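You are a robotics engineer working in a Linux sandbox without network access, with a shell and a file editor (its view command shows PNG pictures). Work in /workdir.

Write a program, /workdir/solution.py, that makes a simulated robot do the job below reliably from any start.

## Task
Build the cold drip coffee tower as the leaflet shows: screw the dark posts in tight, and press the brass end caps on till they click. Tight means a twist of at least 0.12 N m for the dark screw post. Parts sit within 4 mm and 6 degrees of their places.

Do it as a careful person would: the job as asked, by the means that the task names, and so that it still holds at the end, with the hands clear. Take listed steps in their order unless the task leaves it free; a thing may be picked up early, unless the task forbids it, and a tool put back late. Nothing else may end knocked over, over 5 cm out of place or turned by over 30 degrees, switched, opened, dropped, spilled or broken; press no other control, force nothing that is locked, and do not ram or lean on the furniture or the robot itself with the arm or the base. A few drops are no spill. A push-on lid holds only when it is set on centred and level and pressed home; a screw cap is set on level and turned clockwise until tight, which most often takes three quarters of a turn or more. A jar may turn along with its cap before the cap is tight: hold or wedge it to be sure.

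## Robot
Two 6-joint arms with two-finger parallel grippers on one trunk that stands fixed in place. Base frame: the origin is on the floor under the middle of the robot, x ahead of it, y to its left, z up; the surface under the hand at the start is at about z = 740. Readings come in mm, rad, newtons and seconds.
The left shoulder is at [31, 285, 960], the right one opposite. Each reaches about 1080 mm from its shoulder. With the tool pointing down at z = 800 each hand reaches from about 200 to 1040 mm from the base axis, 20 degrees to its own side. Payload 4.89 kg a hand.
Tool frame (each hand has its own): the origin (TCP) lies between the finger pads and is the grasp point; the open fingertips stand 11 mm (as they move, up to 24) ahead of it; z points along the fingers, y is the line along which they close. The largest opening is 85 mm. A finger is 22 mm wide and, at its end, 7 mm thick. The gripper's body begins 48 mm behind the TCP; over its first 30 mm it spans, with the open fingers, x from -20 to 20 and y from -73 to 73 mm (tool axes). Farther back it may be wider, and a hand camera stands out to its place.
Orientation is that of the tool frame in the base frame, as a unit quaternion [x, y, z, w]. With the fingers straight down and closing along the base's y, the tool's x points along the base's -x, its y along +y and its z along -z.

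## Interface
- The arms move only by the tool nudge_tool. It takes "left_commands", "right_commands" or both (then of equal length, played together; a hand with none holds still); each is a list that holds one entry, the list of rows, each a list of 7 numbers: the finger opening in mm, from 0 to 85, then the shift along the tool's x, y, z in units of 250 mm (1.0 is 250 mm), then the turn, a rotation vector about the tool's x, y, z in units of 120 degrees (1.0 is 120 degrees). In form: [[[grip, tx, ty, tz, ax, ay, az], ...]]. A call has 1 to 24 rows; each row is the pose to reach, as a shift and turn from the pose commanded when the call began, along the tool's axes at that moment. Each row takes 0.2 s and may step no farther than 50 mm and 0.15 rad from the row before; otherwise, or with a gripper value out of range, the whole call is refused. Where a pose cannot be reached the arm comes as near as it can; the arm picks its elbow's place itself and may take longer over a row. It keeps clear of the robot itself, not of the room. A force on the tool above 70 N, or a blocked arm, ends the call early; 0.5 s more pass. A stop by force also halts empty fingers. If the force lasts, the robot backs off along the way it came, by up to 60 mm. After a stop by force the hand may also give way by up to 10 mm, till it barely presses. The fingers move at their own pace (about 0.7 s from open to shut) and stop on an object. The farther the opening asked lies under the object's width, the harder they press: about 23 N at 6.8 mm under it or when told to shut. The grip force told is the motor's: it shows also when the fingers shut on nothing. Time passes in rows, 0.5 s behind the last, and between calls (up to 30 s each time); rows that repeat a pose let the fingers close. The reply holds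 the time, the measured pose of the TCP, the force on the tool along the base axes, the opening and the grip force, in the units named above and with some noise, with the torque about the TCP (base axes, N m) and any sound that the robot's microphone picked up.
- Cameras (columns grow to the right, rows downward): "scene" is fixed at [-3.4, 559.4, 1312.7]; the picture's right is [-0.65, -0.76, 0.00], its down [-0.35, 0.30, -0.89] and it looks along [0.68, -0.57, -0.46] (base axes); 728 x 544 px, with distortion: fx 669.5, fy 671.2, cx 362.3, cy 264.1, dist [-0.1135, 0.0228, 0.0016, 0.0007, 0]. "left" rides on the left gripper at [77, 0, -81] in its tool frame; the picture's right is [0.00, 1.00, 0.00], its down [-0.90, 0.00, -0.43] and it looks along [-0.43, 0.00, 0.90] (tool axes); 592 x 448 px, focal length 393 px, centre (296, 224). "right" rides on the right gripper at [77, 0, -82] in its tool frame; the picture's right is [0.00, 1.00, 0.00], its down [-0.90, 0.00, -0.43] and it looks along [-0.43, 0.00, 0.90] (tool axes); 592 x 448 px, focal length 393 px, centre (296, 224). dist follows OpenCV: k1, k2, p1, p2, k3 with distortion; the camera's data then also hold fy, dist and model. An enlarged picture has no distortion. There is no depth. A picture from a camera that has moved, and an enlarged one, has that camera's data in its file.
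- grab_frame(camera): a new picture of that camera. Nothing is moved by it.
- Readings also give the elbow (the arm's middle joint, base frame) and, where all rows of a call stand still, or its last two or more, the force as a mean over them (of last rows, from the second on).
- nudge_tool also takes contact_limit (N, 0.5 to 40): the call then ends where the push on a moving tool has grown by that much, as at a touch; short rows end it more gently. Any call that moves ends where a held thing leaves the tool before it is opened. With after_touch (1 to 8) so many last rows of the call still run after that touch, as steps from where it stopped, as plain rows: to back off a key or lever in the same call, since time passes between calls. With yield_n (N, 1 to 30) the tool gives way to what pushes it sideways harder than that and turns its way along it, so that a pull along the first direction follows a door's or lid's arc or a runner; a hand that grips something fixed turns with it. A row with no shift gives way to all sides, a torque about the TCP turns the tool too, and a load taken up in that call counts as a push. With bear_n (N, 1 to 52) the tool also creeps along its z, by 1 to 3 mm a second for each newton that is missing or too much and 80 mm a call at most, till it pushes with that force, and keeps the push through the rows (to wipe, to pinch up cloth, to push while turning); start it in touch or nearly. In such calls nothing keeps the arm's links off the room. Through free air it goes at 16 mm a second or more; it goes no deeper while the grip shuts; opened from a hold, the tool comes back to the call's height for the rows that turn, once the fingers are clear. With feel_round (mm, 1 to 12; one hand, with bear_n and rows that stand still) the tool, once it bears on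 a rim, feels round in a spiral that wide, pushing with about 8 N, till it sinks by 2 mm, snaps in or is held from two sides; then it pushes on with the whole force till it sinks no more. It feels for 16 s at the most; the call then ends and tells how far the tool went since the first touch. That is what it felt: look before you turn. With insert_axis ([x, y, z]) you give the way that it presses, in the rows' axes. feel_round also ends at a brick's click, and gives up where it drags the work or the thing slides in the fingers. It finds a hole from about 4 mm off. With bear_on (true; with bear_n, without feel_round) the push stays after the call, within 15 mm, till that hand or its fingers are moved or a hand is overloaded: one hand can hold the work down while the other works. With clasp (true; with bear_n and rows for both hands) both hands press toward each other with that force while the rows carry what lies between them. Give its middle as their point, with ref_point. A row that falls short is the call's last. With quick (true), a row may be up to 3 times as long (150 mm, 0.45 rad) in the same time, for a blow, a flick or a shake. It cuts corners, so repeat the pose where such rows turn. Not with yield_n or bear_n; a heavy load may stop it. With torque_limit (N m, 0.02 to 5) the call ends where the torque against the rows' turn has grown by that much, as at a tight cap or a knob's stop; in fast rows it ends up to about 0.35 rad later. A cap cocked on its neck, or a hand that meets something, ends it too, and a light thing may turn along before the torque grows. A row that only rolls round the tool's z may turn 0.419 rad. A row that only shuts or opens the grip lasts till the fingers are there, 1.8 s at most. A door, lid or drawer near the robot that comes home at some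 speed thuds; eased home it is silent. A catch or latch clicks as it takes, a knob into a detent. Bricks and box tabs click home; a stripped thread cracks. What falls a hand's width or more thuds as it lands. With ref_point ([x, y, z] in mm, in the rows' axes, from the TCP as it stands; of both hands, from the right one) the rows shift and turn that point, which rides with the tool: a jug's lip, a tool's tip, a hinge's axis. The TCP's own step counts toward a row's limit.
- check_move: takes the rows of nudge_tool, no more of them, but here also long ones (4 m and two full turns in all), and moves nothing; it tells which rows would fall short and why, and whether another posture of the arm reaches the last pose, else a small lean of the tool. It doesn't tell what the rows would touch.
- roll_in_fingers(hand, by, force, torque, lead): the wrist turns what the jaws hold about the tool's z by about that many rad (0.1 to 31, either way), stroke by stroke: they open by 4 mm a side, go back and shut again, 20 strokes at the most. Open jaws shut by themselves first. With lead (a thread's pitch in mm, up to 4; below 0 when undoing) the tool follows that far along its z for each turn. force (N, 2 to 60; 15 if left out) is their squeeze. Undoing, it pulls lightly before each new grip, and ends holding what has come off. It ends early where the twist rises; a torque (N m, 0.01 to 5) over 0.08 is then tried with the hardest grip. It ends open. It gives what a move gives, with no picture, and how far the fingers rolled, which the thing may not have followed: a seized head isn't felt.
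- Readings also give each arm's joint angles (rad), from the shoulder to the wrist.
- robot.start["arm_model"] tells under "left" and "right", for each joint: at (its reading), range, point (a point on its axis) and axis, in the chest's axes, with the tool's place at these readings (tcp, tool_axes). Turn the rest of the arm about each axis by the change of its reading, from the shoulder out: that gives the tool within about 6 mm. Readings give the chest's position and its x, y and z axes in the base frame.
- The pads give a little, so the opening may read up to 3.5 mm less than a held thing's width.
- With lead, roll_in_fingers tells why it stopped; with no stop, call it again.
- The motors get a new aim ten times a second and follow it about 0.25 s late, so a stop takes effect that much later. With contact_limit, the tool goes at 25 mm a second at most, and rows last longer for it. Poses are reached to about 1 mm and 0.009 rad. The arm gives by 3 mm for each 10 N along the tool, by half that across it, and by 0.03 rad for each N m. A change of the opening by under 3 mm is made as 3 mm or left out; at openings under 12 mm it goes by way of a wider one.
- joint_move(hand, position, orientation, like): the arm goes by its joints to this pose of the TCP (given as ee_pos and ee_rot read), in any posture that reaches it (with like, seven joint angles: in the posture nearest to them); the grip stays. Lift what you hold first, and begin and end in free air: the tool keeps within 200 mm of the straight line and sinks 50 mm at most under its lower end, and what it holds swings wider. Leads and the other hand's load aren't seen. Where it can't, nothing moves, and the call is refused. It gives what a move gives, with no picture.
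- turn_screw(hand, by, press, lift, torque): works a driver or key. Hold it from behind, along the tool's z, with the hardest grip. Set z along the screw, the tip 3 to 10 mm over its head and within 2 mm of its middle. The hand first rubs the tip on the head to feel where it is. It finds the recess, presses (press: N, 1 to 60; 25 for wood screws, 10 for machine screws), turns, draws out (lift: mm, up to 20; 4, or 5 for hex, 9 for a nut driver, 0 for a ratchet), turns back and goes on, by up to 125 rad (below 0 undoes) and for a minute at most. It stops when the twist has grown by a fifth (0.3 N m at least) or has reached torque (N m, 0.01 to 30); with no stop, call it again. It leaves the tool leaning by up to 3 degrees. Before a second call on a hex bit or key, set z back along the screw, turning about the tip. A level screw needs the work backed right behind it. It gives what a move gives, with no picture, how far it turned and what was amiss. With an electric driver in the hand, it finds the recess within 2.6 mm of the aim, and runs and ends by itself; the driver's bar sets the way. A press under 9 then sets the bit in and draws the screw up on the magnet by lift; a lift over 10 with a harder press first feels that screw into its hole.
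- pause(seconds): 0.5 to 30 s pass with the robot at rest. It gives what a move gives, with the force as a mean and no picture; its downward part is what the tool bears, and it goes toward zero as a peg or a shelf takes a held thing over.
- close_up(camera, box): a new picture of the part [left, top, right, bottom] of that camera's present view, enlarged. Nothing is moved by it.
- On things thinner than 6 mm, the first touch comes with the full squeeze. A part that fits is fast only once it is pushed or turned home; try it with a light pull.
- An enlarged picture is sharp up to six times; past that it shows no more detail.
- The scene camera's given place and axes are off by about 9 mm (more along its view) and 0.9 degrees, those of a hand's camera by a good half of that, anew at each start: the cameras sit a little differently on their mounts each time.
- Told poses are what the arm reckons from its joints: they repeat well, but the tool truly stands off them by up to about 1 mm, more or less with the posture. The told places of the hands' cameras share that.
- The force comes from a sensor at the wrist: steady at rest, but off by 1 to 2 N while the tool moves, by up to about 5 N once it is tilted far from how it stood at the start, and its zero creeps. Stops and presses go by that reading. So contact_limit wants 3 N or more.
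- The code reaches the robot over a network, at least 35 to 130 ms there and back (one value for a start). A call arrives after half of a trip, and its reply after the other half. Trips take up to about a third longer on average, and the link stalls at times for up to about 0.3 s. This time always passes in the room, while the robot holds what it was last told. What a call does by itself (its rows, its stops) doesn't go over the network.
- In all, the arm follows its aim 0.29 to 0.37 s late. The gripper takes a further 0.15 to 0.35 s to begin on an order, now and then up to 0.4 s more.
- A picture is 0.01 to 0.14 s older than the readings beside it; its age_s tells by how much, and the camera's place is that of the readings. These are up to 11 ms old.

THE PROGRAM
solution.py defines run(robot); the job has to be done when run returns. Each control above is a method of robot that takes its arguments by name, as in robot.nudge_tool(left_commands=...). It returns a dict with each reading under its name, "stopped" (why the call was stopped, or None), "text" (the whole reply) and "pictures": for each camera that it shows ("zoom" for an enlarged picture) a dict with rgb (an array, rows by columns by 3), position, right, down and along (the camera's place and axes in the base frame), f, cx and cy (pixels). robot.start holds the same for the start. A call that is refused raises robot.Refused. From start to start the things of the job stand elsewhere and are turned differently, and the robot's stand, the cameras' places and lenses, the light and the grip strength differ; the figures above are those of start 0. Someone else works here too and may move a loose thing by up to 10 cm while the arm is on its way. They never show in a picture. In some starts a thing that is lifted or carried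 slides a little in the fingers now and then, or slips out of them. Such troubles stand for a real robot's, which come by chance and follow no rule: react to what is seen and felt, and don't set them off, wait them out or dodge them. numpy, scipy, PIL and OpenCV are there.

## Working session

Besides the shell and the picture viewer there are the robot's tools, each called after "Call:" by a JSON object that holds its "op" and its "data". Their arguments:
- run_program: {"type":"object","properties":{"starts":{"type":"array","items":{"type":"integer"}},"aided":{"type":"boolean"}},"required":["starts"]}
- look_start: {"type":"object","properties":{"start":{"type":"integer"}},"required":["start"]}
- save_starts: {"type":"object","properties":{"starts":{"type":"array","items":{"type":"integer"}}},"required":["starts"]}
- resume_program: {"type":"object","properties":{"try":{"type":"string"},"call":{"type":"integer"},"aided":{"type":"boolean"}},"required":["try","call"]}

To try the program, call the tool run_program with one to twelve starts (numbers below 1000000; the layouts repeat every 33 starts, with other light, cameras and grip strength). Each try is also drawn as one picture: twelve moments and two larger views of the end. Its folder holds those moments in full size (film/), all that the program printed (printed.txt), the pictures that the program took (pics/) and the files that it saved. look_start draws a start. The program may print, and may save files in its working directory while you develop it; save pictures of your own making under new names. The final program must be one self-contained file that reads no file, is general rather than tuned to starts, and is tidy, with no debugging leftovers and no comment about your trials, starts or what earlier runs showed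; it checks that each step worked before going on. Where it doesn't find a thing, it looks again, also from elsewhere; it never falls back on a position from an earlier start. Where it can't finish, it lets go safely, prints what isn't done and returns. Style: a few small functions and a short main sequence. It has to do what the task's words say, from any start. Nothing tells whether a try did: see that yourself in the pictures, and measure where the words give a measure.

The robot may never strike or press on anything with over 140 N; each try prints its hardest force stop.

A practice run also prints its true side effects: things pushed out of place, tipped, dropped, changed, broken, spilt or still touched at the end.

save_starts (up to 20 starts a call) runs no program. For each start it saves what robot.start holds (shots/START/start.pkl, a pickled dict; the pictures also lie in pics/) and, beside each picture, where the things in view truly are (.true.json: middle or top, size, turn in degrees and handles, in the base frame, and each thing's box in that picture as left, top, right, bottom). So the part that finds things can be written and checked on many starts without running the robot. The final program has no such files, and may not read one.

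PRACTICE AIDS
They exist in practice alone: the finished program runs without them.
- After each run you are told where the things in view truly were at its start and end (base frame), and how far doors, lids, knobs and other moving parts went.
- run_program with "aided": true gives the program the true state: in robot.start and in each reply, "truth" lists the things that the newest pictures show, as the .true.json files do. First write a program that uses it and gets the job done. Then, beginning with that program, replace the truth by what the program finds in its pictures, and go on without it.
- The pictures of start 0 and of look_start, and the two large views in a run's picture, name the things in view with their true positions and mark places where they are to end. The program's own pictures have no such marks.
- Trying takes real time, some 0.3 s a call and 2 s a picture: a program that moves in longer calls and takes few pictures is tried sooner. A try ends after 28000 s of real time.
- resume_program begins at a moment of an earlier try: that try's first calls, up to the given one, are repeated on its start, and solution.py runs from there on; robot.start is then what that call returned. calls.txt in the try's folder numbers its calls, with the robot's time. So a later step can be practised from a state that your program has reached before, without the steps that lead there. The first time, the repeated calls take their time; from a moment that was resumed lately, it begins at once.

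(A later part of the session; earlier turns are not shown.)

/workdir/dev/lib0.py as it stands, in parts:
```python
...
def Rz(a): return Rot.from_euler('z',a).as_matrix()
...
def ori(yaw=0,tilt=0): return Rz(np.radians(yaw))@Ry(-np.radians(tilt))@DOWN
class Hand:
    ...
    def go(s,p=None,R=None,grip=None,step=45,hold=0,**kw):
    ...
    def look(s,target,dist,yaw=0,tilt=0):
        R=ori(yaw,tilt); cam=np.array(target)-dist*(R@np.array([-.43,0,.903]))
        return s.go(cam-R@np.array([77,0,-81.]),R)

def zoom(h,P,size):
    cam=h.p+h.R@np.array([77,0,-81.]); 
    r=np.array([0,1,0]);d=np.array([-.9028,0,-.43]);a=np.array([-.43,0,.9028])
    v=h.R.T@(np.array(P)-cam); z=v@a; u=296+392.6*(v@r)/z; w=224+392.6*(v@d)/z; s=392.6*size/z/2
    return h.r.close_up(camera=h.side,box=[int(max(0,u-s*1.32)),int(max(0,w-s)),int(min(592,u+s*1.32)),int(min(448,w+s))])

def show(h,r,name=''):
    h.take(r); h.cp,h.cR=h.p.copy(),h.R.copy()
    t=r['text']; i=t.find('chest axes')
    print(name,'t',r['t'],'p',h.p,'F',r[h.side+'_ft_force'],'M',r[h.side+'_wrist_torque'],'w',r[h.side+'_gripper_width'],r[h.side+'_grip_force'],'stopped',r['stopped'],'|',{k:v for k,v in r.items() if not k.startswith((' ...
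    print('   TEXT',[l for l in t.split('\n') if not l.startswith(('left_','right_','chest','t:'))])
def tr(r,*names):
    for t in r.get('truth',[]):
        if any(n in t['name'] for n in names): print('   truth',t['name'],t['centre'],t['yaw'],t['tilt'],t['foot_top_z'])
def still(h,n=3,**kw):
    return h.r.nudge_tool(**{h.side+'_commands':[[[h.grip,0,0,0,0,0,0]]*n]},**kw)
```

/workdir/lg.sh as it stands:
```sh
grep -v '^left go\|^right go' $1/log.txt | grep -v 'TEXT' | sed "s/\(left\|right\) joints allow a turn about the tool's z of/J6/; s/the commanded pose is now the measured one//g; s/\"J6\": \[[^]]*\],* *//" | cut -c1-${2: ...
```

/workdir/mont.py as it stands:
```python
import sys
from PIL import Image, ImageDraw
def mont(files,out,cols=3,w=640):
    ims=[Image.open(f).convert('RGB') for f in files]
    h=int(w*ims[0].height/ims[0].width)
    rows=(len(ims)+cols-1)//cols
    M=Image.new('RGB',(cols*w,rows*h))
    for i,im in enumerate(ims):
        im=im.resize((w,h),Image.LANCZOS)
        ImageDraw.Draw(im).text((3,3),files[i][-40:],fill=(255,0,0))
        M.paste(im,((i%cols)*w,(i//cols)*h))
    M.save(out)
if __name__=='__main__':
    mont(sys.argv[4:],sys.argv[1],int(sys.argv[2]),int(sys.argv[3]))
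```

View /workdir/pics/m.png

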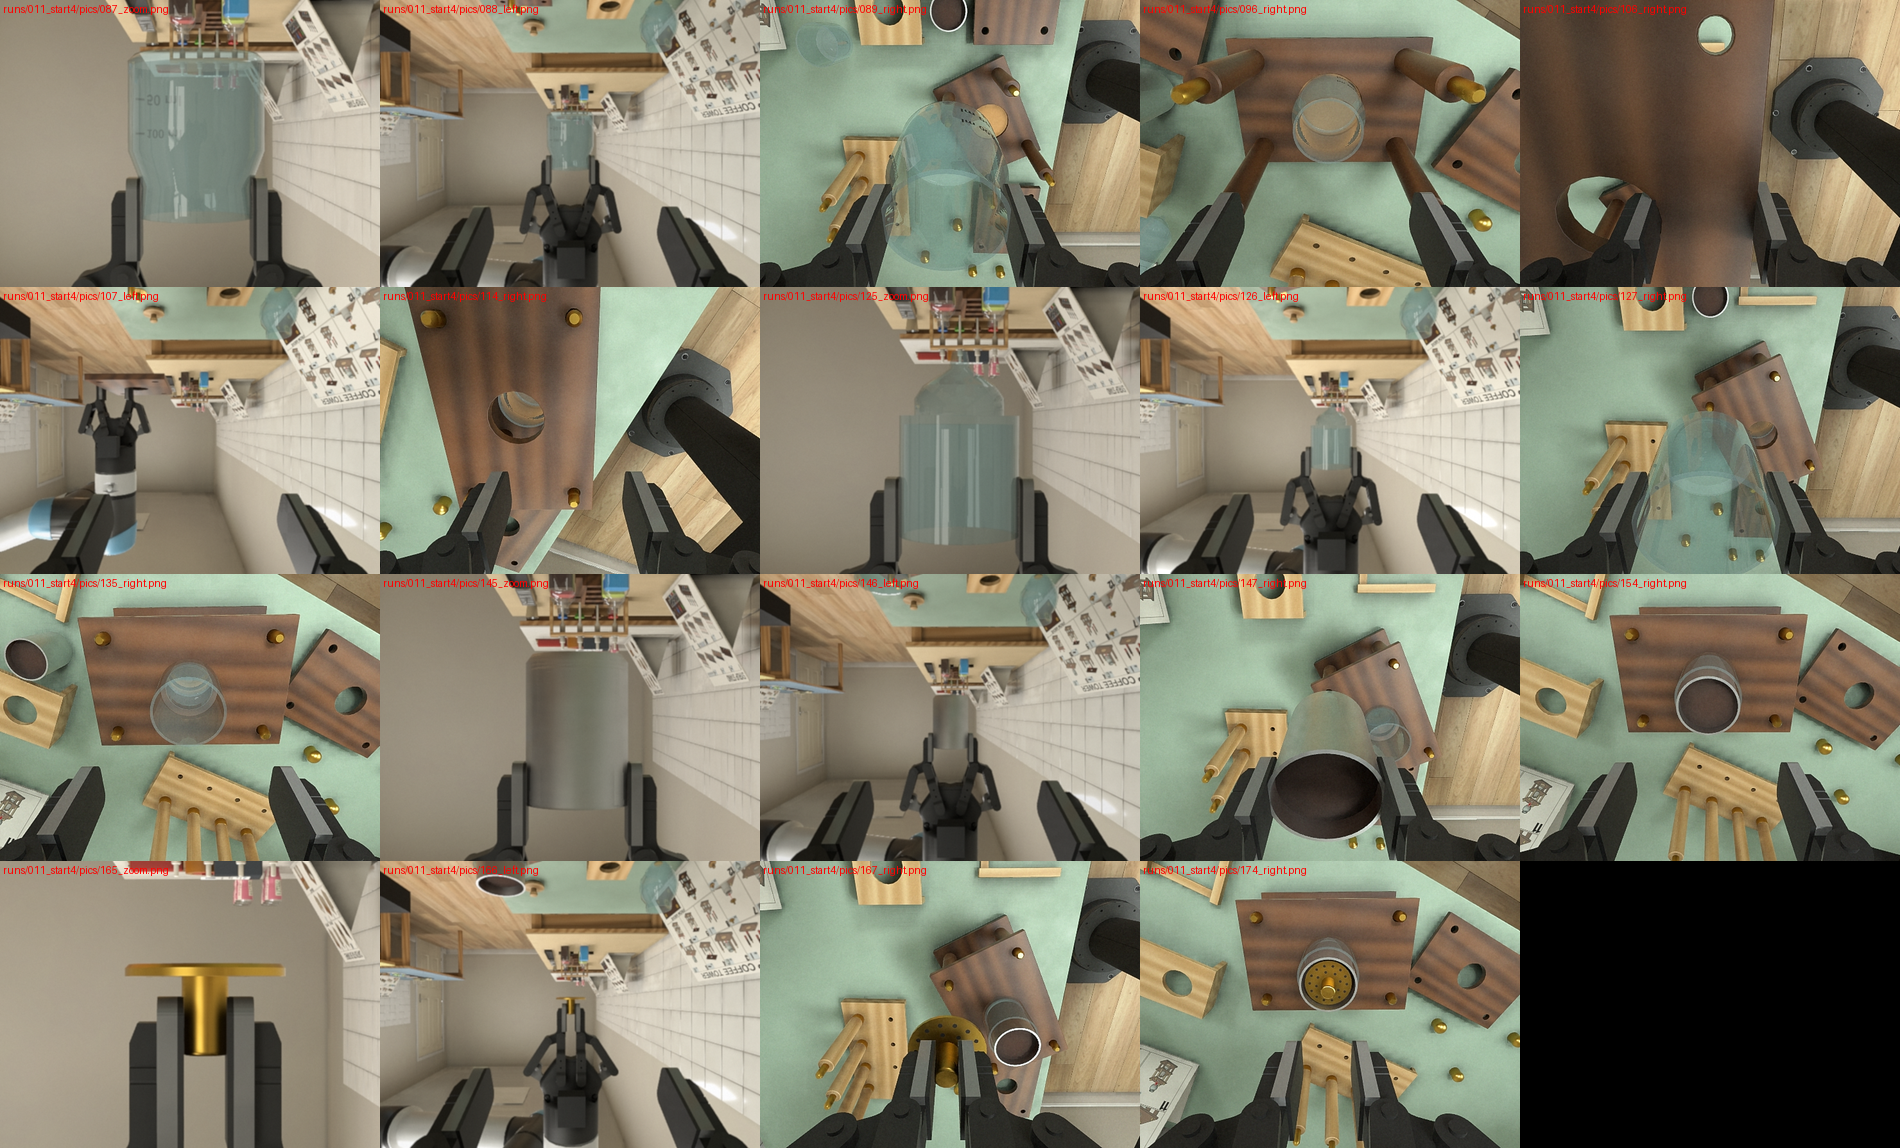

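```bash
cd /workdir
cat > solution.py <<'E'
exec(open('/workdir/dev/lib0.py').read())
def run(robot):
    L,R=Hand(robot,'left'),Hand(robot,'right')
    b=np.array([569,-48,760.]); Q=Rz(np.radians(116.2))
    S=[b+Q@[x,y,0] for x,y in ((72,45),(72,-45),(-72,45),(-72,-45))]
    def pick(h,P,z,opening,yaw=0,name='',up=1200):
        h.go([*h.p[:2],up]); h.go([*P,up],ori(yaw),grip=opening); h.go([*P,z+40],hold=1); h.go([*P,z],hold=1)
        h.go(grip=0,hold=1); show(h,h.last,'grip '+name)
        h.go([*P,z+30],step=15,hold=1); show(h,h.last,'up30'); h.go([*P,up],hold=1); show(h,robot.pause(seconds=0.5),'lifted')
    def photo(h,o,name,zc,size,tilt=65):
        sg=1 if h is R else -1
        h.go([640,-130*sg,1170+zc],ori(90*sg),hold=2); o.look([640,-130*sg,1170],330,yaw=-90*sg,tilt=tilt); o.go(hold=2); zoom(o,[640,-130*sg,1170],size); tr(robot.grab_frame(camera=o.side),name); robot.grab_frame(camera=h.side)
        o.go([600,420*sg,1200],ori())
    def place(h,P,z,yaw,opening,name,bear=6,**kw):
        h.go([*P[:2],h.p[2]],ori(yaw)); h.go([*P[:2],z+35],hold=1); show(h,h.go([*P[:2],z-10],contact_limit=5),'touch '+name)
        show(h,still(h,8,bear_n=bear,**kw),'bear')
        h.grip=opening; h.go(hold=1); show(h,h.last,'open'); h.go(h.p+[0,0,100],hold=1); tr(robot.grab_frame(camera=h.side),name,'base')
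    for k,(P,s) in enumerate((([817,188],S[1]),([815.3,132],S[3]),([813.7,76],S[0]),([812,20],S[2]))):
        pick(L,P,891,36,0,'pale')
        if k==0: photo(L,R,'pale',55,190)
        if k==1: photo(L,R,'pale',125,70,tilt=95)
        place(L,s+[(0,1.5,0,0)[k],(0,0,2.5,0)[k],0],1006,0,36,'pale',**({} if k<2 else dict(feel_round=4)))
    pc=np.array([522,182.]); pick(L,pc+Rz(np.radians(-2))[:2,:2]@[-42,0],772,58,88,'plate',up=1100)
    place(L,b+Q@[0,42,0],1013,116.2,54,'plate'); L.go([*L.p[:2],1200])
    for k,(P,s) in enumerate((([624,200],S[1]),([517,353],S[3]),([585,349],S[0]),([701,301],S[2]))):
        pick(L,P,765,40,0,'cap')
        if k==0: photo(L,R,'cap',12,60); photo(L,R,'cap',12,60,tilt=95)
        place(L,s,1040,0,36,'cap',bear=(10,20,30,40)[k],**({} if k<2 else dict(feel_round=4)))
    L.go([600,420,1200],ori())
    pick(R,[836,-344],870,80,0,'globe',up=1200); photo(R,L,'globe',60,170); R.go([*R.p[:2],1220]); place(R,b,1110,26,76,'globe')
    pick(R,[542,-489],785,40,0,'lid',up=1200); photo(R,L,'lid',25,90); place(R,b,1140,26,40,'lid')
    R.go([600,-420,1200],ori()); L.look([569,-48,950],420,yaw=-70,tilt=50); L.go(hold=2); tr(robot.grab_frame(camera='left'),''); robot.pause(seconds=0.5)
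E
```

```text
(no output)
```

Call:
{"op": "resume_program", "data": {"try": "runs/011_start4", "call": 157, "aided": true}}

```text
start 4: the program ran to its end; ended at 1310 s after 215 calls; force stops 1, the hardest at 70 N; side effects: dt cap0 on the floor; dt high2 on the floor; dt high3 on the floor; dt cap3 on the floor; dt shelf0 on the floor; picture: runs/012_start4/film.png
truly, at the start (base frame, mm): drip tower base middle [569.0, -48.0, 750.0], turned 116.0 degrees; pale long post middle [817.0, 188.0, 838.0], turned -91.0 degrees; pale long post middle [815.0, 132.0, 838.0], turned -91.0 degrees; pale long post middle [814.0, 76.0, 838.0], turned -91.0 degrees; pale long post middle [812.0, 20.0, 838.0], turned -91.0 degrees; tower plate middle [522.0, 182.0, 759.0], turned -92.0 degrees; tower plate middle [540.0, -270.0, 759.0], turned -90.0 degrees; coffee carafe middle [650.0, -509.0, 778.0], turned -135.0 degrees; glass funnel middle [816.0, -182.0, 783.0], turned 14.0 degrees; coffee basket middle [641.0, -222.0, 775.0], turned 179.0 degrees; drip screen middle [517.0, -400.0, 751.0], turned 12.0 degrees; water globe middle [836.0, -344.0, 803.0], turned 164.0 degrees; globe lid middle [542.0, -489.0, 757.0], turned 146.0 degrees; dark screw post middle [757.0, 189.0, 821.0], turned -91.0 degrees; brass end cap middle [624.0, 200.0, 752.0], turned -126.0 degrees; dark screw post middle [755.0, 133.0, 821.0], turned -91.0 degrees
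truly, at the end (base frame, mm): drip tower base middle [571.0, -48.0, 750.0], turned 115.0 degrees; pale long post middle [581.0, 36.0, 954.0], turned -90.0 degrees; pale long post middle [612.0, -344.0, 755.0], turned 1.0 degrees; tower plate middle [571.0, -49.0, 870.0], turned -65.0 degrees; coffee carafe middle [653.0, -426.0, 772.0], turned 172.0 degrees; glass funnel middle [810.0, -217.0, 768.0], turned -22.0 degrees; coffee basket middle [562.0, -61.0, 898.0], turned 173.0 degrees; drip screen middle [475.0, -159.0, 751.0], turned -21.0 degrees; water globe middle [866.0, -314.0, 776.0], turned -177.0 degrees; globe lid middle [714.0, 64.0, 757.0], turned 106.0 degrees; dark screw post middle [581.0, 36.0, 821.0], turned 97.0 degrees; dark screw post middle [642.0, -95.0, 821.0], turned -91.0 degrees; brass end cap middle [526.0, -421.0, 751.0], turned -29.0 degrees; dark screw post middle [499.0, -2.0, 821.0], turned -141.0 degrees; brass end cap middle [540.0, -179.0, 751.0], turned -105.0 degrees; dark screw post middle [560.0, -133.0, 821.0], turned -94.0 degrees
```

```bash
cd /workdir; sh lg.sh runs/012_start4 330 | grep -v 'truth pale.*760.0, 917\|^lifted\|^up30\|right_\|left_\|chest' | sed 's/ M \[[^]]*\]//; s/stopped in row [0-9]* ([a-z]* hand): //; s/stopped None | {}//' | cut -c1-250; python mont.py pics/m.png 6 320 $(ls runs/012_start4/pics/*.png | grep -v 000_ | tail -32)
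```

```text
SHORT angles: [-0.243, 0.087, 0.0, 1.461, 1.538, 1.574, -0.241]
J6: [3.142, -2.793]
stops so far: 1, the hardest at 70 N
grip pale t 882.5 p [816.5 189.2 891.5] F [0.7, 0.7, 0.2] w 22.0 33.9 stopped None | {'stops so far': '1, the hardest at 70 N'}
SHORT _joint angles: [-0.243, 0.087, 0.0, 1.461, 1.538, 1.574, -0.241]
J6: [3.142, -2.793]
stops so far: 1, the hardest at 70 N
   truth pale long post [640.0, 131.0, 1172.0] 178.0 0 [1093.0, 1250.0]
touch pale t 907.1 p [ 577.4   38.2 1006.8] F [1.1, -0.7, 0.1] w 22.0 33.4 stopped the force on the tool changed by as much as was asked; the commanded pose now lies on the row's line, as far along as the tool got | {'stops so far': '1, the hardest a
bear t 909.4 p [ 577.5   38.2 1006.7] F [-0.6, -2.1, 5.6] w 22.0 34.0 stopped None | {'stops so far': '1, the hardest at 70 N'}
open t 911.4 p [ 577.5   38.3 1006.8] F [1.0, 0.0, -0.6] w 36.4 0.1 stopped None | {'stops so far': '1, the hardest at 70 N'}
   truth drip tower base [569.0, -48.0, 750.0] 116.0 0 [740.0, 760.0]
   truth pale long post [577.0, 37.0, 954.0] -92.0 0 [875.0, 1032.0]
SHORT t_joint angles: [-0.25, 0.084, 0.0, 1.337, 1.422, 1.573, -0.255]
J6: [3.491, -2.618]
stops so far: 1, the hardest at 70 N
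SHORT  angles: [-0.25, 0.084, 0.0, 1.337, 1.422, 1.571, -0.255]
J6: [3.142, -2.793]
stops so far: 1, the hardest at 70 N
grip pale t 921.5 p [814.6 131.8 890.9] F [1.4, -0.3, -0.3] w 22.0 33.9 stopped None | {'stops so far': '1, the hardest at 70 N'}
SHORT  angles: [-0.25, 0.084, 0.0, 1.337, 1.422, 1.573, -0.255]
J6: [3.142, -2.793]
stops so far: 1, the hardest at 70 N
SHORT w 15 (row 15: the arm can't take that pose from this posture; short by 8.0 mm and 0.052 rad)
J6: [5.411, -1.396]
stops so far: 1, the hardest at 70 N
   truth pale long post [577.0, 37.0, 954.0] -92.0 0 [875.0, 1032.0]
   truth pale long post [639.0, 130.0, 1243.0] 179.0 0 [1164.0, 1321.0]
SHORT _joint angles: [-0.25, 0.075, 0.0, 1.344, 1.424, 1.576, -0.244]
J6: [3.142, -2.793]
stops so far: 1, the hardest at 70 N
SHORT : [-0.25, 0.075, 0.0, 1.344, 1.424, 1.576, -0.244]
J6: [2.443, -3.491]
stops so far: 1, the hardest at 70 N
touch pale t 946.3 p [ 641.8  -93.5 1006.3] F [0.9, 0.6, 0.0] w 21.6 33.5 stopped the force on the tool changed by as much as was asked; the commanded pose now lies on the row's line, as far along as the tool got | {'stops so far': '1, the hardest at
bear t 948.6 p [ 642.   -93.4 1006.3] F [0.2, 1.0, 5.4] w 21.6 33.2 stopped None | {'stops so far': '1, the hardest at 70 N'}
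open t 950.6 p [ 641.9  -93.4 1006.3] F [1.5, 0.7, -0.9] w 36.4 0.0 stopped None | {'stops so far': '1, the hardest at 70 N'}
SHORT _joint angles: [-0.248, 0.075, 0.0, 1.344, 1.424, 1.576, -0.244]
J6: [2.618, -3.316]
stops so far: 1, the hardest at 70 N
   truth drip tower base [569.0, -48.0, 750.0] 116.0 0 [740.0, 760.0]
   truth pale long post [577.0, 37.0, 954.0] -92.0 0 [875.0, 1032.0]
   truth pale long post [641.0, -93.0, 954.0] -150.0 0 [875.0, 1032.0]
SHORT : [-0.25, 0.075, 0.0, 1.344, 1.424, 1.576, -0.244]
J6: [2.618, -3.316]
stops so far: 1, the hardest at 70 N
grip pale t 960.2 p [813.9  75.8 891.4] F [1.8, 0.0, -0.6] w 21.2 33.6 stopped None | {'stops so far': '1, the hardest at 70 N'}
SHORT _joint angles: [-0.248, 0.075, 0.0, 1.344, 1.424, 1.576, -0.244]
J6: [2.443, -3.491]
stops so far: 1, the hardest at 70 N
touch pale t 971.1 p [ 496.4   -2.4 1006.7] F [1.3, -0.3, -0.2] w 21.2 33.6 stopped the force on the tool changed by as much as was asked; the commanded pose now lies on the row's line, as far along as the tool got | {'stops so far': '1, the hardest 
bear t 988.4 p [ 496.3   -2.5 1005.6] F [2.4, -0.7, 5.5] w 21.2 34.0 stopped None | {'the left tool went since the first touch': [-0.6, -0.1, -1.0], 'stops so far': '1, the hardest at 70 N'}
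open t 990.4 p [ 496.2   -2.5 1005.6] F [1.2, 0.3, -1.1] w 36.0 0.0 stopped None | {'stops so far': '1, the hardest at 70 N'}
   truth drip tower base [569.0, -48.0, 750.0] 116.0 0 [740.0, 760.0]
   truth pale long post [577.0, 37.0, 954.0] -93.0 0 [875.0, 1032.0]
   truth pale long post [641.0, -93.0, 954.0] -150.0 0 [875.0, 1032.0]
   truth pale long post [496.0, -3.0, 954.0] -44.0 0 [875.0, 1032.0]
SHORT angles: [-0.248, 0.075, 0.0, 1.344, 1.424, 1.576, -0.244]
J6: [3.491, -2.443]
stops so far: 1, the hardest at 70 N
SHORT  angles: [-0.25, 0.075, 0.0, 1.344, 1.424, 1.576, -0.244]
J6: [3.316, -2.618]
stops so far: 1, the hardest at 70 N
grip pale t 1000.9 p [811.1  19.7 891.5] F [1.8, 0.4, -1.3] w 22.0 34.2 stopped None | {'stops so far': '1, the hardest at 70 N'}
SHORT _joint angles: [-0.248, 0.075, 0.0, 1.344, 1.424, 1.576, -0.244]
J6: [3.316, -2.618]
stops so far: 1, the hardest at 70 N
touch pale t 1010.6 p [ 559.9 -132.  1008.3] F [0.8, 0.1, -0.9] w 21.6 33.8 stopped the force on the tool changed by as much as was asked; the commanded pose now lies on the row's line, as far along as the tool got | {'stops so far': '1, the hardest 
bear t 1028.0 p [ 563.1 -131.8 1001.7] F [0.3, 2.2, 3.4] w 21.2 34.0 stopped None | {'the left tool went since the first touch': [3.2, 0.1, -6.6], 'stops so far': '1, the hardest at 70 N'}
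open t 1030.0 p [ 563.  -131.8 1001.7] F [1.0, 0.7, -0.8] w 36.0 0.1 stopped None | {'heard': 'thud, thud', 'stops so far': '1, the hardest at 70 N'}
   truth drip tower base [571.0, -49.0, 750.0] 115.0 0 [740.0, 760.0]
   truth pale long post [581.0, 36.0, 954.0] -94.0 0 [875.0, 1032.0]
   truth pale long post [642.0, -95.0, 954.0] -149.0 0 [875.0, 1032.0]
   truth pale long post [499.0, -2.0, 954.0] -46.0 0 [875.0, 1032.0]
   truth pale long post [329.0, -230.0, 11.0] 52.0 90 [-4.0, 26.0]
SHORT  angles: [-0.25, 0.075, 0.0, 1.344, 1.424, 1.576, -0.244]
J6: [4.712, -1.222]
stops so far: 1, the hardest at 70 N
grip plate t 1041.5 p [479.4 184.8 773.1] F [0.0, -0.3, -0.1] w 41.6 33.5 stopped None | {'stops so far': '1, the hardest at 70 N'}
touch plate t 1050.9 p [ 532.1  -66.5 1049.7] F [1.4, 0.4, -0.5] w 41.6 33.3 stopped the force on the tool changed by as much as was asked; the commanded pose now lies on the row's line, as far along as the tool got | {'stops so far': '1, the hardest
bear t 1053.3 p [ 531.4  -66.3 1049.8] F [1.3, 0.2, 3.5] w 41.6 32.9 stopped None | {'stops so far': '1, the hardest at 70 N'}
open t 1055.2 p [ 531.4  -66.3 1049.9] F [1.2, 0.5, -0.7] w 53.6 0.0 stopped None | {'stops so far': '1, the hardest at 70 N'}
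SHORT t_joint angles: [-0.25, 0.075, 0.0, 1.344, 1.424, 1.576, -0.244]
J6: [5.585, -0.349]
stops so far: 1, the hardest at 70 N
   truth drip tower base [571.0, -49.0, 750.0] 115.0 0 [740.0, 760.0]
   truth tower plate [567.0, -51.0, 1032.0] -63.0 19 [993.0, 1071.0]
   truth tower plate [571.0, -49.0, 870.0] -65.0 0 [865.0, 875.0]
grip cap t 1068.2 p [623.7 200.1 765.1] F [0.7, 1.1, -0.6] w 22.4 33.2 stopped None | {'stops so far': '1, the hardest at 70 N'}
   truth brass end cap [641.0, 129.0, 1169.0] 144.0 0 [1157.0, 1182.0]
SHORT can: row 15 (row 15: the arm can't take that pose from this posture; short by 8.0 mm and 0.052 rad)
J6: [5.411, -1.396]
stops so far: 1, the hardest at 70 N
   truth brass end cap [641.0, 129.0, 1169.0] 144.0 0 [1157.0, 1182.0]
touch cap t 1104.0 p [ 579.3   35.9 1046.5] F [1.5, 0.5, 0.5] w 22.4 33.7 stopped the force on the tool changed by as much as was asked; the commanded pose now lies on the row's line, as far along as the tool got | {'stops so far': '1, the hardest at
bear t 1106.3 p [ 579.1   36.1 1046.3] F [2.2, 0.1, 9.8] w 22.4 33.5 stopped None | {'stops so far': '1, the hardest at 70 N'}
open t 1108.7 p [ 579.    36.2 1046.5] F [1.6, 0.4, -0.8] w 36.4 0.1 stopped None | {'heard': 'snap', 'stops so far': '1, the hardest at 70 N'}
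SHORT t_joint angles: [-0.25, 0.077, 0.0, 1.342, 1.424, 1.573, -0.248]
J6: [3.491, -2.618]
stops so far: 1, the hardest at 70 N
   truth drip tower base [571.0, -49.0, 750.0] 115.0 0 [740.0, 760.0]
   truth brass end cap [581.0, 36.0, 1034.0] -126.0 0 [1021.0, 1046.0]
grip cap t 1119.5 p [514.4 353.1 765.8] F [1.0, 0.2, -0.5] w 22.8 34.2 stopped None | {'stops so far': '1, the hardest at 70 N'}
touch cap t 1131.5 p [ 643.2  -91.6 1057.6] F [2.2, 0.1, -0.7] w 22.8 33.6 stopped the force on the tool changed by as much as was asked; the commanded pose now lies on the row's line, as far along as the tool got | {'stops so far': '1, the hardest a
bear t 1133.9 p [ 643.2  -92.5 1047.1] F [1.5, -0.3, 18.2] w 22.4 34.1 stopped None | {'stops so far': '1, the hardest at 70 N'}
open t 1136.3 p [ 643.4  -92.5 1047.2] F [0.9, 0.7, -0.7] w 36.4 0.1 stopped None | {'stops so far': '1, the hardest at 70 N'}
SHORT t_joint angles: [-0.25, 0.077, 0.0, 1.342, 1.424, 1.573, -0.248]
J6: [3.491, -2.443]
stops so far: 1, the hardest at 70 N
   truth drip tower base [571.0, -49.0, 750.0] 115.0 0 [740.0, 760.0]
   truth brass end cap [581.0, 36.0, 1034.0] -126.0 0 [1021.0, 1046.0]
SHORT  angles: [-0.25, 0.077, 0.0, 1.342, 1.424, 1.573, -0.248]
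J6: [3.491, -2.443]
stops so far: 1, the hardest at 70 N
grip cap t 1147.5 p [584.2 350.7 765.8] F [0.7, 0.5, 0.0] w 22.8 34.5 stopped None | {'stops so far': '1, the hardest at 70 N'}
touch cap t 1161.0 p [ 497.    -3.1 1047.4] F [0.6, 0.3, 0.6] w 22.8 33.7 stopped the force on the tool changed by as much as was asked; the commanded pose now lies on the row's line, as far along as the tool got | {'stops so far': '1, the hardest at
bear t 1178.3 p [ 496.3   -2.8 1046.9] F [1.8, 0.2, 8.6] w 22.8 33.9 stopped None | {'the left tool went since the first touch': [-0.8, 0.4, -0.1], 'stops so far': '1, the hardest at 70 N'}
open t 1180.7 p [ 496.1   -2.8 1047.2] F [1.1, 0.4, -0.8] w 36.4 0.1 stopped None | {'stops so far': '1, the hardest at 70 N'}
SHORT t_joint angles: [-0.25, 0.077, 0.0, 1.342, 1.424, 1.573, -0.248]
J6: [3.491, -2.443]
stops so far: 1, the hardest at 70 N
   truth drip tower base [571.0, -49.0, 750.0] 115.0 0 [740.0, 760.0]
   truth brass end cap [581.0, 36.0, 1034.0] -127.0 0 [1021.0, 1046.0]
grip cap t 1191.8 p [703.  299.9 764.9] F [0.6, 0.4, -1.1] w 22.0 34.0 stopped None | {'stops so far': '1, the hardest at 70 N'}
touch cap t 1204.1 p [ 559.9 -132.7 1040.7] F [0.5, 0.2, 0.4] w 21.6 34.2 stopped the force on the tool changed by as much as was asked; the commanded pose now lies on the row's line, as far along as the tool got | {'stops so far': '1, the hardest at
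bear t 1215.5 p [ 530.9 -169.3 1003.2] F [-1.6, -0.6, 6.6] w 21.6 34.0 stopped it sank and bears again, or is held from two sides;  | {'the left tool went since the first touch': [-28.9, -36.2, -36.6], 'heard': 'pop, thud, thud, thud', 'stops so far'
SHORT s: [-0.25, 0.077, 0.0, 1.342, 1.424, 1.573, -0.248]
J6: [3.84, -2.269]
stops so far: 1, the hardest at 70 N
open t 1218.5 p [ 529.7 -171.  1006.3] F [0.0, -1.1, 1.2] w 36.8 0.0 stopped None | {'stops so far': '1, the hardest at 70 N'}
SHORT les: [-0.25, 0.077, 0.0, 1.342, 1.424, 1.573, -0.248]
J6: [3.84, -2.269]
heard: thud
stops so far: 1, the hardest at 70 N
   truth drip tower base [571.0, -48.0, 750.0] 115.0 0 [740.0, 760.0]
   truth brass end cap [172.0, -381.0, 11.0] 45.0 87 [-4.0, 26.0]
SHORT row 6: joint 3 at its end (1 is at the shoulder); short by 6.0 mm and 0.0 rad)
J6: [3.142, -2.967]
stops so far: 1, the hardest at 70 N
grip globe t 1232.6 p [ 835.2 -343.3  870.6] F [-0.4, -0.3, 0.1] w 54.0 33.5 stopped None | {'stops so far': '1, the hardest at 70 N'}
SHORT ow a turn about the tool's z of: [3.142, -2.967]
heard: thud
stops so far: 1, the hardest at 70 N
the held thing left the tool; 
   truth water globe [866.0, -314.0, 776.0] -177.0 61 [695.0, 856.0]
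   truth globe lid [543.0, -493.0, 757.0] 146.0 0 [740.0, 775.0]
touch globe t 1256.7 p [ 568.9  -47.9 1099.9] F [-0.6, -0.1, 0.7] w 0.0 27.2 stopped None | {'stops so far': '1, the hardest at 70 N'}
bear t 1259.0 p [ 569.1  -48.  1081.5] F [-0.1, -0.4, 0.4] w 0.0 27.3 stopped None | {'stops so far': '1, the hardest at 70 N'}
open t 1261.0 p [ 569.1  -48.  1081.5] F [-0.3, -0.3, 0.3] w 76.4 0.0 stopped None | {'stops so far': '1, the hardest at 70 N'}
   truth drip tower base [571.0, -48.0, 750.0] 115.0 0 [740.0, 760.0]
   truth water globe [866.0, -314.0, 776.0] -177.0 61 [695.0, 856.0]
   truth globe lid [543.0, -493.0, 757.0] 146.0 0 [740.0, 775.0]
grip lid t 1272.0 p [ 540.3 -488.2  783.5] F [-0.3, 0.3, 0.7] w 21.6 34.0 stopped None | {'stops so far': '1, the hardest at 70 N'}
   truth globe lid [640.0, -127.0, 1170.0] -123.0 0 [1152.0, 1187.0]
touch lid t 1296.0 p [ 568.3  -47.9 1130.7] F [-0.2, 0.0, 0.4] w 21.6 34.6 stopped None | {'stops so far': '1, the hardest at 70 N'}
bear t 1298.3 p [ 568.5  -47.8 1113.2] F [-0.6, -0.2, 0.2] w 21.6 33.6 stopped None | {'stops so far': '1, the hardest at 70 N'}
open t 1299.9 p [ 568.5  -47.8 1113.2] F [-0.6, -0.3, 0.2] w 39.6 0.0 stopped None | {'heard': 'thud, thud', 'stops so far': '1, the hardest at 70 N'}
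   truth drip tower base [571.0, -48.0, 750.0] 115.0 0 [740.0, 760.0]
   truth globe lid [714.0, 64.0, 757.0] 106.0 180 [740.0, 775.0]
   truth drip tower base [571.0, -48.0, 750.0] 115.0 0 [740.0, 760.0]
   truth pale long post [581.0, 36.0, 954.0] -90.0 0 [875.0, 1032.0]
   truth pale long post [612.0, -344.0, 755.0] 1.0 87 [740.0, 771.0]
   truth pale long post [145.0, -298.0, 11.0] -93.0 90 [-1.0, 24.0]
   truth pale long post [220.0, -366.0, 11.0] -128.0 90 [-5.0, 27.0]
   truth tower plate [209.0, -450.0, 18.0] -171.0 7 [0.0, 36.0]
   truth tower plate [571.0, -49.0, 870.0] -65.0 0 [865.0, 875.0]
   truth coffee carafe [653.0, -426.0, 772.0] 172.0 90 [727.0, 817.0]
   truth glass funnel [810.0, -217.0, 768.0] -22.0 90 [739.0, 798.0]
   truth coffee basket [562.0, -61.0, 898.0] 173.0 68 [854.0, 942.0]
   truth drip screen [475.0, -159.0, 751.0] -21.0 0 [740.0, 763.0]
   truth water globe [866.0, -314.0, 776.0] -177.0 61 [695.0, 856.0]
   truth globe lid [714.0, 64.0, 757.0] 106.0 180 [740.0, 775.0]
   truth dark screw post [581.0, 36.0, 821.0] 97.0 0 [752.0, 890.0]
   truth dark screw post [642.0, -95.0, 821.0] -91.0 0 [752.0, 890.0]
   truth brass end cap [526.0, -421.0, 751.0] -29.0 87 [736.0, 766.0]
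```

View /workdir/pics/m.png

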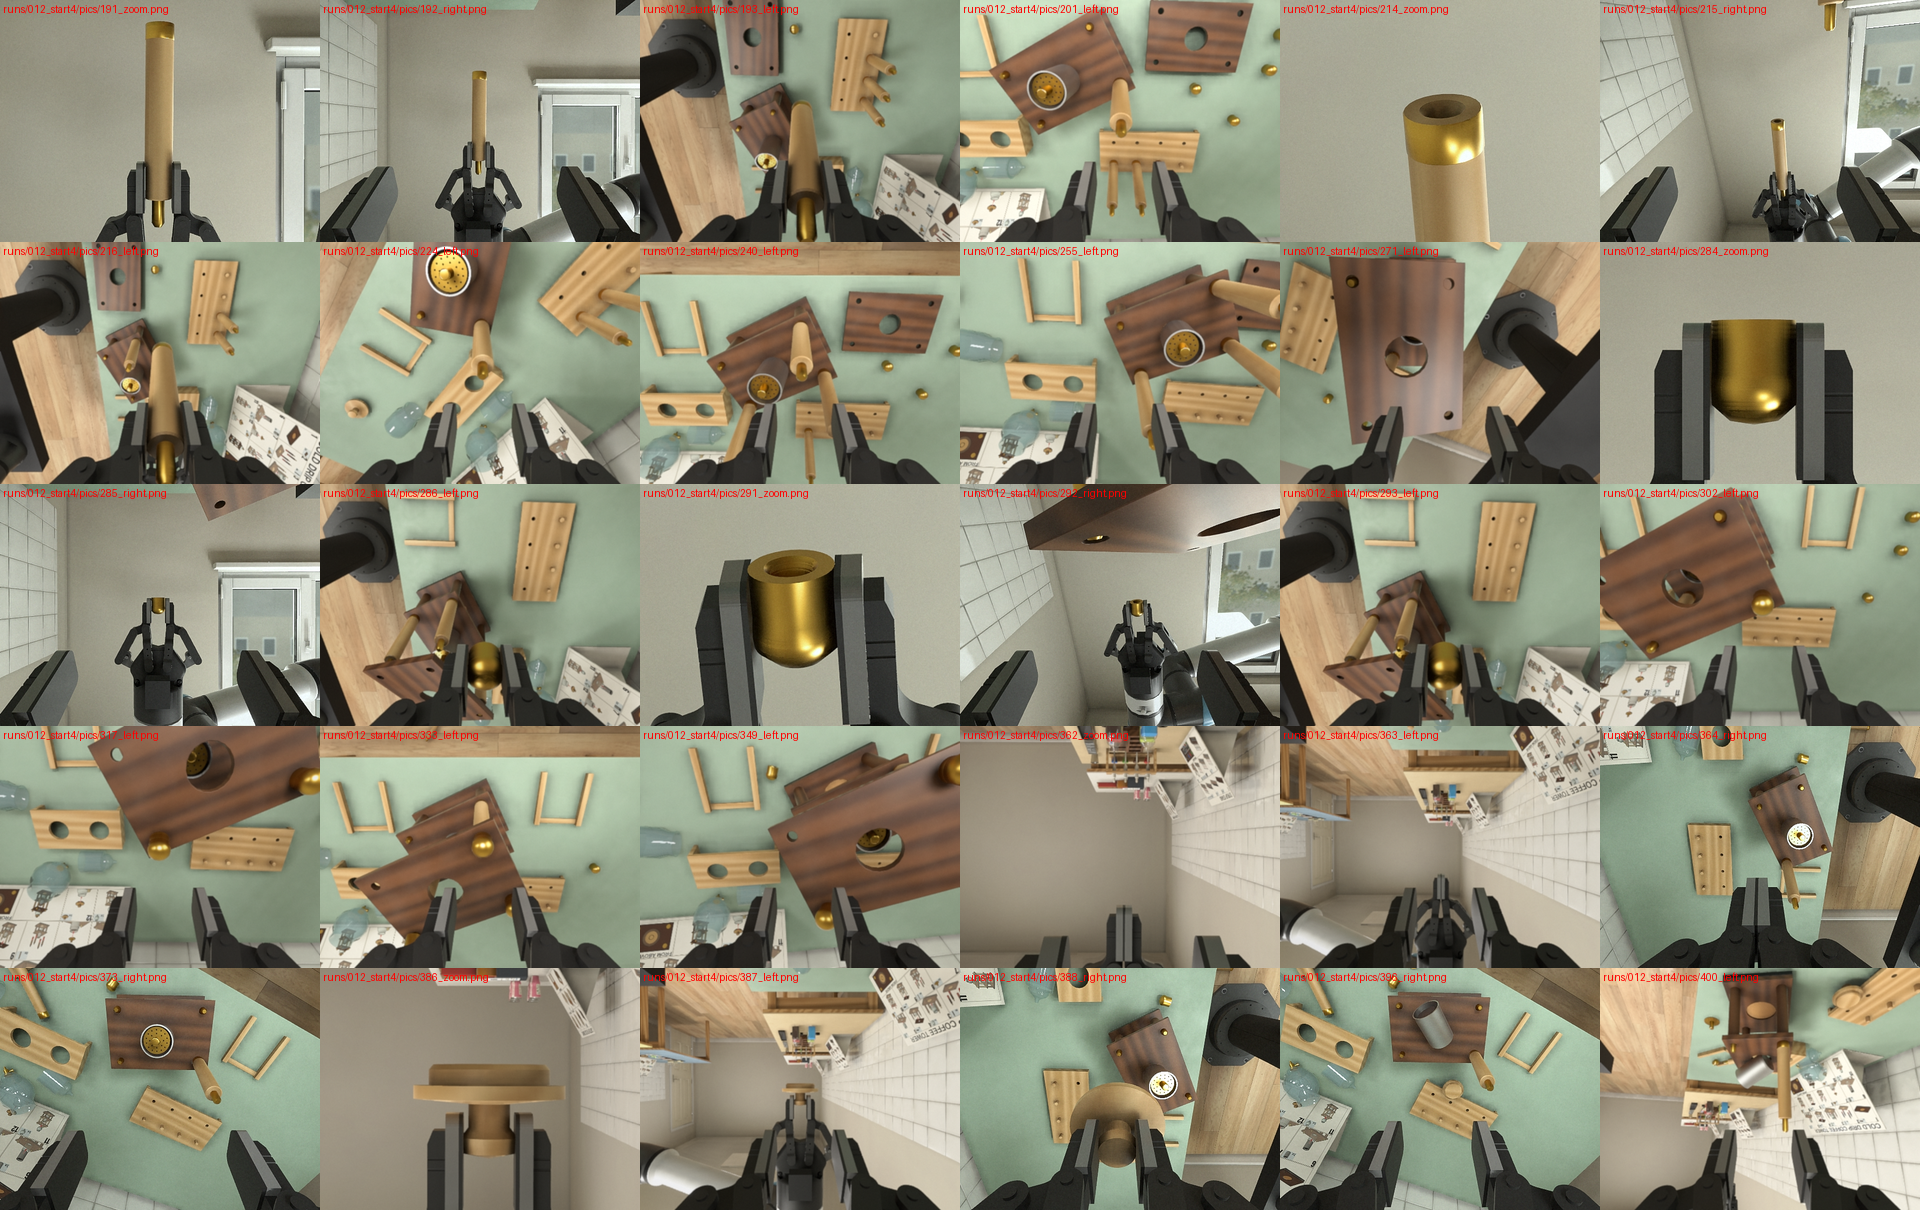

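```bash
cd /workdir; paste <(sed -n '60,100p' runs/011_start4/calls.txt | cut -c1-50) <(sed -n '60,100p' runs/012_start4/calls.txt | cut -c1-50) | head -42 | awk 'NR%3==1'; ls runs/012_start4 runs/012_start4/pics | head -30 | tr '\n' ' '; grep -n "left go\|grip pale" runs/012_start4/log.txt | sed -n '34,52p' | cut -c1-130
```

```text
60 716.3 s nudge_tool	60 716.3 s nudge_tool
63 720.8 s nudge_tool	63 720.8 s nudge_tool
66 727.6 s nudge_tool	66 727.6 s nudge_tool
69 734.6 s nudge_tool	69 733.8 s nudge_tool
72 734.9 s grab_frame	72 734.1 s grab_frame
75 741.3 s nudge_tool	75 739.6 s nudge_tool
78 747.2 s nudge_tool	78 745.7 s nudge_tool
81 750.8 s nudge_tool	81 749.3 s nudge_tool
84 757.5 s nudge_tool	84 754.8 s nudge_tool
87 761.9 s pause	87 759.2 s pause
90 763.9 s nudge_tool	90 761.1 s nudge_tool
93 769.9 s nudge_tool	93 766.3 s nudge_tool
96 773.7 s grab_frame	96 769.7 s grab_frame
99 780.0 s nudge_tool	99 776.0 s nudge_tool
runs/012_start4: calls.txt film film.png log.txt pics printed.txt solution.py  runs/012_start4/pics: 191_zoom.json 191_zoom.png 192_right.json 192_right.png 193_left.json 193_left.png 201_left.json 201_left.png 214_zoom.json 214_zoom.png 215_right.json 215_right.png 216_left.json 216_left.png 224_left.json 224_left.png 240_left.json 240_left.png 255_left.json 255_left.png 139:grip pale t 960.2 p [813.9  75.8 891.4] F [1.8, 0.0, -0.6] M [0.04, 0.22, 0.03] w 21.2 33.6 stopped None | {"left joints allow
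141:left go 3 rows 0.6s t 961.6 err [ 0.3 -0.1 -0.6] [-0.1   0.05 -0.  ] F [0.7, 0.6, -1.3] w 21.2 33.3 None
144:left go 8 rows 0.8s t 963.5 err [ -1.3   0.8 -80.4] [-0.03 -0.36  0.  ] F [1.0, 0.4, -1.6] w 21.2 33.7 None
153:left go 8 rows 1.4s t 967.2 err [-1.3 -0.9  1.3] [-0.23  0.11 -0.  ] F [1.1, 0.6, -1.4] w 21.2 33.4 None
154:left go 3 rows 0.7s t 968.6 err [-0.5 -1.5  0.7] [-0.23  0.11 -0.  ] F [0.9, -0.2, -1.9] w 21.2 33.9 None
155:left go 1 rows 1.6s t 971.1 err [-0.4 -1.6 10.7] [-0.23 -0.34 -0.  ] F [1.3, -0.3, -0.2] w 21.2 33.6 stopped in row 1 (left ha
160:left go 2 rows 1.4s t 990.4 err [-0.1  0.   0. ] [0. 0. 0.] F [1.2, 0.3, -1.1] w 36.0 0.0 None
163:left go 4 rows 0.4s t 992.0 err [ 0.2  0.4 -2.5] [0.23 0.46 0.57] F [1.4, 0.3, -1.1] w 36.0 0.1 None
169:left go 3 rows 0.4s t 993.4 err [ 0.5 -0.3 -3.1] [0.23 0.46 0.57] F [1.5, 0.7, -1.3] w 36.0 0.0 None
176:left go 8 rows 0.5s t 995.6 err [-93.2  -6.   -1.4] [-0.23 -0.34  0.23] F [0.9, 0.5, -1.1] w 36.0 0.0 None
183:left go 8 rows 0.6s t 998.0 err [-0.8 -0.1  0.4] [-0.    0.11 -0.  ] F [1.1, 0.6, 0.7] w 36.0 0.1 None
184:left go 2 rows 0.3s t 999.1 err [-1.  -0.3  0.2] [-0.    0.11 -0.  ] F [1.6, 0.6, -1.1] w 36.0 0.1 None
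185:left go 2 rows 0.5s t 1000.9 err [-0.9 -0.3  0.5] [0. 0. 0.] F [1.8, 0.4, -1.3] w 22.0 34.2 None
186:grip pale t 1000.9 p [811.1  19.7 891.5] F [1.8, 0.4, -1.3] M [-0.06, 0.22, 0.01] w 22.0 34.2 stopped None | {"left joints all
188:left go 3 rows 0.6s t 1002.2 err [ 0.1  0.  -0.1] [0. 0. 0.] F [0.0, 1.0, -1.6] w 22.0 34.1 None
191:left go 8 rows 0.6s t 1003.8 err [  -0.4    1.  -130.5] [-0.11 -0.11 -0.  ] F [1.3, -0.2, -0.9] w 22.0 33.8 None
200:left go 7 rows 1.4s t 1007.1 err [-0.8  1.6  0. ] [ 0.46 -0.23 -0.11] F [1.6, 0.5, -1.5] w 21.6 33.7 None
201:left go 2 rows 0.9s t 1008.3 err [-0.6  1.   0. ] [-0.23  0.11 -0.23] F [1.2, -0.2, -0.9] w 21.6 33.9 None
202:left go 2 rows 1.4s t 1010.6 err [-0.5  0.5 12.3] [-0.34 -0.   -0.23] F [0.8, 0.1, -0.9] w 21.6 33.8 stopped in row 2 (left ha
```

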